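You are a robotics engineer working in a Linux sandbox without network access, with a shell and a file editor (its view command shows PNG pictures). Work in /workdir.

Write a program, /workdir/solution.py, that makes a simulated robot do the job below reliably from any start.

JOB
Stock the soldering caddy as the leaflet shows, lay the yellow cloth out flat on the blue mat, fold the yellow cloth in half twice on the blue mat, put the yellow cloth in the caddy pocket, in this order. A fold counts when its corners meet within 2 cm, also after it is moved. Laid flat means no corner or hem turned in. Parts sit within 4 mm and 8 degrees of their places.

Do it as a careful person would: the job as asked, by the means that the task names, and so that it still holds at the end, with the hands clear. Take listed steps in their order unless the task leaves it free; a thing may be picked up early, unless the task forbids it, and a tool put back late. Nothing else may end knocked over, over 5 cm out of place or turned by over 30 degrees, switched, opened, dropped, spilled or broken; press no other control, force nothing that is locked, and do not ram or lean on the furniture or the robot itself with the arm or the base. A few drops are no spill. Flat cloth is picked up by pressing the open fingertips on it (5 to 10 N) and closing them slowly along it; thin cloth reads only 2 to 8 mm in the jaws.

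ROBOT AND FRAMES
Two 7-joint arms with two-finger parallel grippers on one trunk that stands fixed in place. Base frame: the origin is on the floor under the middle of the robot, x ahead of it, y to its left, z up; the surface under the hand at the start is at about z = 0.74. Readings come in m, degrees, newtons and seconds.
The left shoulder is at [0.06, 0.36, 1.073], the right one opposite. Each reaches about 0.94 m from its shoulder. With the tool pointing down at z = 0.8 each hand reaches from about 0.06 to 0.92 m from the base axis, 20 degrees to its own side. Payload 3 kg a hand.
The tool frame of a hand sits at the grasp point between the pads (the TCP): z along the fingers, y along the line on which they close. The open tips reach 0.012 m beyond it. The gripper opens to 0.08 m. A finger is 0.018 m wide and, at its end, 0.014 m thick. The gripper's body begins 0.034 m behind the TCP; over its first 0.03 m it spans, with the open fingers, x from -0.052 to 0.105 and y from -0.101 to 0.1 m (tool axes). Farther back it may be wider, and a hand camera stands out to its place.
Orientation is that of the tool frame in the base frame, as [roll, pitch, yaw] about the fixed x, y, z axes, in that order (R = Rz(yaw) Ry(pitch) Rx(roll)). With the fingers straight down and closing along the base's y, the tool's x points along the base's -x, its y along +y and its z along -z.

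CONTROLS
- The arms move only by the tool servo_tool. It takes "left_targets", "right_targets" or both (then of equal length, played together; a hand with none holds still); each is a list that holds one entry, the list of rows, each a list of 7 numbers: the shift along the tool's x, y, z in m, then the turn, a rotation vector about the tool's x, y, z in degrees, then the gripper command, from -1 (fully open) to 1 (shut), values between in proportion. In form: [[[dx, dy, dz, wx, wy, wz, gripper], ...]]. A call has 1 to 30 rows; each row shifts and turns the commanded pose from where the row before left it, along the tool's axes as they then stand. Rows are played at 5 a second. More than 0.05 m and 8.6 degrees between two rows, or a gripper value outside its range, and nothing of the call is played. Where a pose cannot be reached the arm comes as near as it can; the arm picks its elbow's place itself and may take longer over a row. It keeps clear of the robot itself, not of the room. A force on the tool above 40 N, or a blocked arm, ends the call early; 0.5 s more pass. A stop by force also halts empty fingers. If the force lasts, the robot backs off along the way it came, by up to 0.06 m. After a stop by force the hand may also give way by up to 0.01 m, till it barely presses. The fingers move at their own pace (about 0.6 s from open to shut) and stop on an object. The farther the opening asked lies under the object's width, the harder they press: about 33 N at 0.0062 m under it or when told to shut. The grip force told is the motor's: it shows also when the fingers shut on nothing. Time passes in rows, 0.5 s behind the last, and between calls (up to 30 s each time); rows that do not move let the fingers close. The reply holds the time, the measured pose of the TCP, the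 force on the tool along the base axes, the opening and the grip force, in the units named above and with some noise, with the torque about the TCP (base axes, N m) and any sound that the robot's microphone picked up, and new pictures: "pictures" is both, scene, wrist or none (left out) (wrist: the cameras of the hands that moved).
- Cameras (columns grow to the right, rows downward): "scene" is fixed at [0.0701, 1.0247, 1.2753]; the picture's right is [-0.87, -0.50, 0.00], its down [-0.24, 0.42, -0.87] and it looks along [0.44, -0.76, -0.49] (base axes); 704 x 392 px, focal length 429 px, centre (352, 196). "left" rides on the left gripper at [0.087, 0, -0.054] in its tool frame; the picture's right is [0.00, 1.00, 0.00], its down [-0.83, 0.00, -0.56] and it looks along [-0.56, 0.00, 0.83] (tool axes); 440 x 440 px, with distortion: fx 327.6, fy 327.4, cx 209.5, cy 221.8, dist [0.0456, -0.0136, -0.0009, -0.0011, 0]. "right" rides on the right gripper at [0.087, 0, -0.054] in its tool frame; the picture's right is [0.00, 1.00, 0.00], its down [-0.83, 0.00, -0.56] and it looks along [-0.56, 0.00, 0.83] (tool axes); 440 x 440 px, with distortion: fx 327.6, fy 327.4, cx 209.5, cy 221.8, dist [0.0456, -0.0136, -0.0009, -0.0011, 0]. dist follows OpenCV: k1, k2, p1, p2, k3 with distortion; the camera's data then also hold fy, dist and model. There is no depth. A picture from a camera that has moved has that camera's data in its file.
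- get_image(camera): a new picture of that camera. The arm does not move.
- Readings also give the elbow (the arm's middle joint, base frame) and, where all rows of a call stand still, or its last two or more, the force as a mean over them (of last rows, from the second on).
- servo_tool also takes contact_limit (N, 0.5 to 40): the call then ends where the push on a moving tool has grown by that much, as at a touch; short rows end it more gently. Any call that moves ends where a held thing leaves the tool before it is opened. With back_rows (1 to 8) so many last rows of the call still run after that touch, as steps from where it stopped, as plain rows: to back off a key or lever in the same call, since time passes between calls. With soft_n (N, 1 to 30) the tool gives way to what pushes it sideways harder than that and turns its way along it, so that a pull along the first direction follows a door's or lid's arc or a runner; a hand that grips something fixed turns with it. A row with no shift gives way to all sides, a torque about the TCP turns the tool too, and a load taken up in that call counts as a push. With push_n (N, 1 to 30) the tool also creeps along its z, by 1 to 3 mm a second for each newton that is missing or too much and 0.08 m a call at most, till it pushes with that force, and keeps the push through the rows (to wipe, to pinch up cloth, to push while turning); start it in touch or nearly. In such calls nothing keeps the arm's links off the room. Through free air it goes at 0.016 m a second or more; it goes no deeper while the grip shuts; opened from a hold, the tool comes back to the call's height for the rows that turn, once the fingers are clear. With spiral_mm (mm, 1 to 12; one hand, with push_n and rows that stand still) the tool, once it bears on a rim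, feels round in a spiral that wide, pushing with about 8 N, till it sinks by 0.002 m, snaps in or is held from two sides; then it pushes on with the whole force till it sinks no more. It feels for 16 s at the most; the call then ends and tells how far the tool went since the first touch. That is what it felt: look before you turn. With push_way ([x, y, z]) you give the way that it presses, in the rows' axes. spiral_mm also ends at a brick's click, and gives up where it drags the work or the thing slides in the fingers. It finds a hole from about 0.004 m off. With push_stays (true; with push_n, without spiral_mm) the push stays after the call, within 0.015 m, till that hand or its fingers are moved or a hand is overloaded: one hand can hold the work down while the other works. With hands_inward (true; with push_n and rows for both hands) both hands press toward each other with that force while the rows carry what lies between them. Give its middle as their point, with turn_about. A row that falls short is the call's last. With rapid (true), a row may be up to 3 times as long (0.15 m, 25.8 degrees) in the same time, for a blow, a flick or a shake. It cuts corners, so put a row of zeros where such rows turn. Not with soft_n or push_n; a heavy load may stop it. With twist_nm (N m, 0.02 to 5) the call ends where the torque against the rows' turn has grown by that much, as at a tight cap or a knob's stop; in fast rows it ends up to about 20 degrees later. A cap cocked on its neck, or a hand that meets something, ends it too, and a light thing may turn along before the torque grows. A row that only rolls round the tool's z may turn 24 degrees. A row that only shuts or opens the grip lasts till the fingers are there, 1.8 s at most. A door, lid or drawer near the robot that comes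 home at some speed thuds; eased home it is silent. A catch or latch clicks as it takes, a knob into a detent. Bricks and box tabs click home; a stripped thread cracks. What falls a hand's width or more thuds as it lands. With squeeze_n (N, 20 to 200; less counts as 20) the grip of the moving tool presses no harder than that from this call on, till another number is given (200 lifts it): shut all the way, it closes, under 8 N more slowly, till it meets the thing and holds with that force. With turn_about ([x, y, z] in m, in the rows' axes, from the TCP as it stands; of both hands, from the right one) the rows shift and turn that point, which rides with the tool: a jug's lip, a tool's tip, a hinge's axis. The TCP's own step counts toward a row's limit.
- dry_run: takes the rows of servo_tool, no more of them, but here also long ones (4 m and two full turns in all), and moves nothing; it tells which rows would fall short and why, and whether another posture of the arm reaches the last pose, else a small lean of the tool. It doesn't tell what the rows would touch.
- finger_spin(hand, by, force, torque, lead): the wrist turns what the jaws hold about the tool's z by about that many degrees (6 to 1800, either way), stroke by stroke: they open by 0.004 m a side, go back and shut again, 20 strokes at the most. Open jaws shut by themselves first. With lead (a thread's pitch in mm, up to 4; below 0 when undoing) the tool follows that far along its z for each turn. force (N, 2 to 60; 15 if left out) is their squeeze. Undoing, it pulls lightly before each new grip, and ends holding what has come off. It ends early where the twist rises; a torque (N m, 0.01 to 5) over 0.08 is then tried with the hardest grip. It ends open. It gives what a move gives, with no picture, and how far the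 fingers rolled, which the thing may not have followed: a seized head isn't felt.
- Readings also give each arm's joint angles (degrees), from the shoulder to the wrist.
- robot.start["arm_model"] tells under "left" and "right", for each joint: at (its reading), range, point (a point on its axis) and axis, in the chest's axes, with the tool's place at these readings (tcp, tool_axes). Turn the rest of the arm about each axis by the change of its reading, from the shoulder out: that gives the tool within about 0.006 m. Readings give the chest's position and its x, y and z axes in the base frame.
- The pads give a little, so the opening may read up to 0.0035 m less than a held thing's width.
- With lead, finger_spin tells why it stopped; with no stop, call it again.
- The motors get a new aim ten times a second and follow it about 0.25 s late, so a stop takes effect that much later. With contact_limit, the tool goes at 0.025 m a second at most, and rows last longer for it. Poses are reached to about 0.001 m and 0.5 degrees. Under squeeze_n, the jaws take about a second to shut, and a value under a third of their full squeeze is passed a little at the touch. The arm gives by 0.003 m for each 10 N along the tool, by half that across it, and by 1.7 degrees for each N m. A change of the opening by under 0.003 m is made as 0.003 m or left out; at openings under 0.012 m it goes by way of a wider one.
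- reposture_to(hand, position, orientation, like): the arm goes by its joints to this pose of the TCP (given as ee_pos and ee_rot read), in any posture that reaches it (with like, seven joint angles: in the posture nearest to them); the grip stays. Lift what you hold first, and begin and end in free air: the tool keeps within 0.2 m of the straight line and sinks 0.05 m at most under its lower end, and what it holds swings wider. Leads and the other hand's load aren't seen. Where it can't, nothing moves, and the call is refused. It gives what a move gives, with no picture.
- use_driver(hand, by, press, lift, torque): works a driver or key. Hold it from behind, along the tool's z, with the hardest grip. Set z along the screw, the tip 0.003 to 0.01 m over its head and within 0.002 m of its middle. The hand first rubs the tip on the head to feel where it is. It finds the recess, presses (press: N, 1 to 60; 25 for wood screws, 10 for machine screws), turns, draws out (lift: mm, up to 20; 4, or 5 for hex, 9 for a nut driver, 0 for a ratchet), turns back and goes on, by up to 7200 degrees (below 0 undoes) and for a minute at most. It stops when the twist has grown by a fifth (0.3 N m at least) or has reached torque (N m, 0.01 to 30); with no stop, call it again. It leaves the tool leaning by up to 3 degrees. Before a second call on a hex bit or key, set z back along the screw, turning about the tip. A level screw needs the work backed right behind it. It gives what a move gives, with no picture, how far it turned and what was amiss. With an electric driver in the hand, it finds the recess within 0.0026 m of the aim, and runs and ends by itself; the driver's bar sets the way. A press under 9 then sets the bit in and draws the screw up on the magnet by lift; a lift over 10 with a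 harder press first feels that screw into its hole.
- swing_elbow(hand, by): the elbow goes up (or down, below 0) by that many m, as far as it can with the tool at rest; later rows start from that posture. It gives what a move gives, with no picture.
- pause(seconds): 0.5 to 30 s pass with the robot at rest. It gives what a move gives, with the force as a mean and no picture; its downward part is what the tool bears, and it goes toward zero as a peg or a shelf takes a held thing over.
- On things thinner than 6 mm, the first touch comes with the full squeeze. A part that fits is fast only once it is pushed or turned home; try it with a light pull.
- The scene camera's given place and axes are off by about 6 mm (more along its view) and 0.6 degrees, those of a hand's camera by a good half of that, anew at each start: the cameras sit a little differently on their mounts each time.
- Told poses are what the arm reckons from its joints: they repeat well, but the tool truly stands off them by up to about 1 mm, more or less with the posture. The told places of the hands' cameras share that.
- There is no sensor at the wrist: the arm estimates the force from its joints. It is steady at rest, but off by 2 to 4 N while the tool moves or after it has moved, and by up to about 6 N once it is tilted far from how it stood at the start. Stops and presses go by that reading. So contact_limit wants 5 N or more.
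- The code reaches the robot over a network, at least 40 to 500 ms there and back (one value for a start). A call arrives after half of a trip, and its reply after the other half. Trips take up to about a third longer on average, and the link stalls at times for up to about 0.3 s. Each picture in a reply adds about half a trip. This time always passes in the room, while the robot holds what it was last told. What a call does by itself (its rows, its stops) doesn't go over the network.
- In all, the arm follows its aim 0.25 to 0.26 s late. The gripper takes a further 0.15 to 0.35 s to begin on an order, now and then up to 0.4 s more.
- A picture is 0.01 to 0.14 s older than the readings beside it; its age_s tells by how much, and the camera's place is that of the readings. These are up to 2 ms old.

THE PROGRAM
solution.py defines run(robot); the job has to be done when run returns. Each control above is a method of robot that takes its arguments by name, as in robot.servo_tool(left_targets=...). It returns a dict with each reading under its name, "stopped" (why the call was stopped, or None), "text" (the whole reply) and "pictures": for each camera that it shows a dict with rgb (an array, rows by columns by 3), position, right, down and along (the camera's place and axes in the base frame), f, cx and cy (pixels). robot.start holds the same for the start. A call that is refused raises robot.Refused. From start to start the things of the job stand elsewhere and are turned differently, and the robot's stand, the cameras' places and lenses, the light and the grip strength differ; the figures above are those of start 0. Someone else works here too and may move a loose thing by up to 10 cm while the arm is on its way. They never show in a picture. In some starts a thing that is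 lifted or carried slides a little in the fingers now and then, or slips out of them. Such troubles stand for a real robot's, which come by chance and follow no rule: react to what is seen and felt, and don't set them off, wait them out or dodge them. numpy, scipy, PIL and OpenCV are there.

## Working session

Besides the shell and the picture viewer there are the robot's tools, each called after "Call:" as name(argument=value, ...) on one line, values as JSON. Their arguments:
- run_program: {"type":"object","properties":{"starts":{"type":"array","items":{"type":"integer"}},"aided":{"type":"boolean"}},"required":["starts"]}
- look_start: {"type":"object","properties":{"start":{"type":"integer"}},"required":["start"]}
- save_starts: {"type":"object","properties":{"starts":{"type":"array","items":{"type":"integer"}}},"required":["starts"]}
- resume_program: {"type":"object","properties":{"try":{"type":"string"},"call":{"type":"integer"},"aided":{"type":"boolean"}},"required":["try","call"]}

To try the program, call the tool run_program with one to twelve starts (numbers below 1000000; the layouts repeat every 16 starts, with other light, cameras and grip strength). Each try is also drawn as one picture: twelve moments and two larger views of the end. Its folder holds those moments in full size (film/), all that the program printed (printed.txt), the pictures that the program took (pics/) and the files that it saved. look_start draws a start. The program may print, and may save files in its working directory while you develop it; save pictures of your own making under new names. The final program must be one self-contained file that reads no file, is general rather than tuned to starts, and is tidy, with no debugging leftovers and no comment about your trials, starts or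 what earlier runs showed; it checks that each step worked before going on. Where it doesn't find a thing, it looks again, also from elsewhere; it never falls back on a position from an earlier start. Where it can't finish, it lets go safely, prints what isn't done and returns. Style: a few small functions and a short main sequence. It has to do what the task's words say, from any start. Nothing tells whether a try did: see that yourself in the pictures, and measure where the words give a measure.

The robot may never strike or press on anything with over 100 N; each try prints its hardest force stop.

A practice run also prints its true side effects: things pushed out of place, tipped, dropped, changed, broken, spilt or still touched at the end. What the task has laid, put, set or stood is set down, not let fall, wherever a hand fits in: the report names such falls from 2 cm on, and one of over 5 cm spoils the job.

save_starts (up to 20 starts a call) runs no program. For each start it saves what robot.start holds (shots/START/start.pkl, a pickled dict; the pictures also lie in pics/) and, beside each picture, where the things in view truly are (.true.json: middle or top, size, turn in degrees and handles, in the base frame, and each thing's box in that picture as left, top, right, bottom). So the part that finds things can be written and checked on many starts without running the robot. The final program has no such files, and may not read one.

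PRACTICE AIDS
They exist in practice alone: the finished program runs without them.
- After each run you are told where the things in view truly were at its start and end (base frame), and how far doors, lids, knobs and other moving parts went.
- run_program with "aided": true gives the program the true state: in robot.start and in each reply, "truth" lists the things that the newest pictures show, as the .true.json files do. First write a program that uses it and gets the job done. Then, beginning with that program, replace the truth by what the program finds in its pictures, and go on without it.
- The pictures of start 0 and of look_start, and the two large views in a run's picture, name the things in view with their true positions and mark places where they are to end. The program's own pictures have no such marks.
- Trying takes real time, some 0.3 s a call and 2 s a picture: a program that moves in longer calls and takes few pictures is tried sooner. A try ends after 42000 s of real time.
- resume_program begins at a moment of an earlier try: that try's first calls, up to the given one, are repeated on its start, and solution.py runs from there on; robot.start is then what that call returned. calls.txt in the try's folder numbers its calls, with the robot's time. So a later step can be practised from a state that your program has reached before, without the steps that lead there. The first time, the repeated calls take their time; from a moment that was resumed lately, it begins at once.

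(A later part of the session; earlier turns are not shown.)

```bash
cd /workdir && wc -l src/*.py && cat b.sh && cat exp/e26.py && cat t_smoke.py
```

```text
   309 src/a_core.py
   116 src/b_view.py
    52 src/b_view_old.py
    31 src/c_bench.py
    31 src/c_bench_old.py
    99 src/c_parts.py
    96 src/core0.py
    94 src/d_bench.py
   148 src/d_find.py
   358 src/d_stock.py
   285 src/e_cloth.py
   127 src/e_shape.py
    77 src/e_shape_028.py
    93 src/e_shape_033.py
   120 src/e_shape_038.py
   592 src/f_cloth.py
   256 src/f_cloth_021.py
   317 src/f_cloth_024.py
   356 src/f_cloth_028.py
   368 src/f_cloth_033.py
   474 src/f_cloth_038.py
   528 src/f_cloth_039.py
   560 src/f_cloth_040.py
    21 src/g_main.py
    34 src/view0.py
  5542 total
#!/bin/bash
./build.sh src/a_core.py src/b_view.py exp/dbg.py src/c_parts.py src/d_find.py src/d_bench.py src/d_stock.py src/e_shape.py src/f_cloth.py src/g_main.py "$@"
PICS='none'; T_CLOTH=720; LIMIT=[1e9]; SLIP=VAR%2; ONCE_OFF,TWICE_OFF=.008,.02
_look,_flat=look_at_cloth,lay_flat
def look_at_cloth(rig,bench,middle=None,height=.002):
    if middle is None and rig.now['t']>LIMIT[0]: raise Unfinished('time')
    return _look(rig,bench,middle,height)
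def lay_flat(*a):
    global PICS
    PICS='none'; r=_flat(*a); PICS='wrist'; return r
def run(robot):
    import traceback
    rig=Rig(robot); note_truth(robot.start); bench=meet_bench(rig)
    log('SETUP',START,(bench.caddy[0].round(4).tolist(),rig.mount['left'].round(4).tolist(),rig.mount['right'].round(4).tolist()))
    for p in bench.parts: p.pose=bench.seat(p,90)
    _look(rig,bench); LIMIT[0]=rig.now['t']+T_CLOTH
    try: stow_cloth(rig,bench); print('done',rig.now['t'])
    except Unfinished as why: print('UNFINISHED',why); clear_hands(rig)
    except Exception: log(traceback.format_exc()); print('CRASH'); clear_hands(rig)
    say(rig,'END')
# smoke test of the cloth chain with a synthetic cloth
from fake import *
L=int(sys.argv[1]); S.SAME=L%2
T=start_truth(L); bc=T['caddy board']['centre']; c=(np.array([bc[0],bc[1]+.035,.772]),np.eye(3)); C=np.array(bc[:2])-[.185,.25]
W={'poly':C+[.2,-.2]+np.array([[0,.06],[.07,0],[.02,-.08],[-.06,-.03]]) if L%2 else S.corners_of(C+[.2,-.2],S.toward(40),.15,.15)}
def setc(poly,own): W['poly']=poly; S.TRUTH['yellow cloth']={'own_corners':np.c_[own,[.745]*4].tolist(),'lies_open':1,'top_z':.75}
class F(Fake):
    def get_image(s,camera):
        p=np.array(s.n[camera+'_ee_pos']); R=Ro.from_euler('xyz',s.n[camera+'_ee_rot'],degrees=True).as_matrix()
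        d=dict(position=p+R@S.LENS,right=R@[0,1,0],down=R@[-.829,0,-.559],along=R@[-.559,0,.829],f=327.,cx=215.,cy=220.,rgb=np.zeros((440,440,3),np.uint8)+np.uint8([60,100,140]))
        v=S.View(d,np.zeros(6)); cv2.fillPoly(d['rgb'],[np.int32(v.pixels(np.c_[W['poly'],[.744]*len(W['poly'])])*16)],(220,180,10),shift=4); cv2.fillPoly(d['rgb'],[np.int32(v.pixels(np.array([[C[0]+.41,C[1]+y,.74] for y in (-.12,.3)]+[[C[0]+.7,C[1]+y,.74] for y in (.3,-.12)])))],(220,220,220))
        return {'pictures':{camera:d}}
r=F(L,[]); del r.start['truth']; r.n.pop('truth'); setc(W['poly'],W['poly'])
def mb(rig):
    b=S.Bench(c,S.leaflet_parts(),[rig.view('left')]); b.grey=np.array([90.,90,90])
    fc=S.fit_caddy; S.set_right_camera(rig,b.parts,c); rig.mount['right']*=0; return b
S.meet_bench=mb
def st(rig,b):
    for p in b.parts: p.pose=b.seat(p,90)
S.stock=st; S.T_CLOTH=1500
def wrap(name,after,before=None):
    f=getattr(S,name)
    def g(*a):
        if before: before(*a)
        x=f(*a); after(*a); return x
    setattr(S,name,g)
wrap('sweep',lambda *a: setc(C+[.2,-.2]+np.array([[.1,.14],[.1,-.14],[-.1,-.05],[-.12,.14]]),W['poly']))
wrap('spread',lambda rig,sh,place,*a: setc(*[S.corners_of(*place[0],.295,.295)]*2))
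def draped(rig,grips,hem,way,*a):
    if grips[-1].layers==1: u=S.across(way); k=S.corners_of(hem+way*.07,u,.295,.145)
    else: k=S.corners_of(hem+way*.07,way,.146,.146)
    setc(k,k)
N=[0]
def pk(rig,t,g,c):
    N[0]+=1; k=S.corners_of(t.bench.pocket,S.toward(2),.147+.03*(N[0]==1),.147); setc(k,k)
wrap('lay_in_pocket',pk)
wrap('fetch_back',lambda *a: setc(C+[.2,-.2]+np.array([[.1,.14],[.1,-.14],[-.1,-.05],[-.12,.14]]),W['poly']))
W['ord']=[0,1,2,3]
wrap('drape',draped)
S.run(r); print(r.calls,r.n['t']); print('\n'.join(l[:170] for l in open('/tmp/off/log.txt').read().split('\n') if 'state' not in l and 'gaps' not in l and 'close' not in l and 'flat?' not in l)[-3000:])
```

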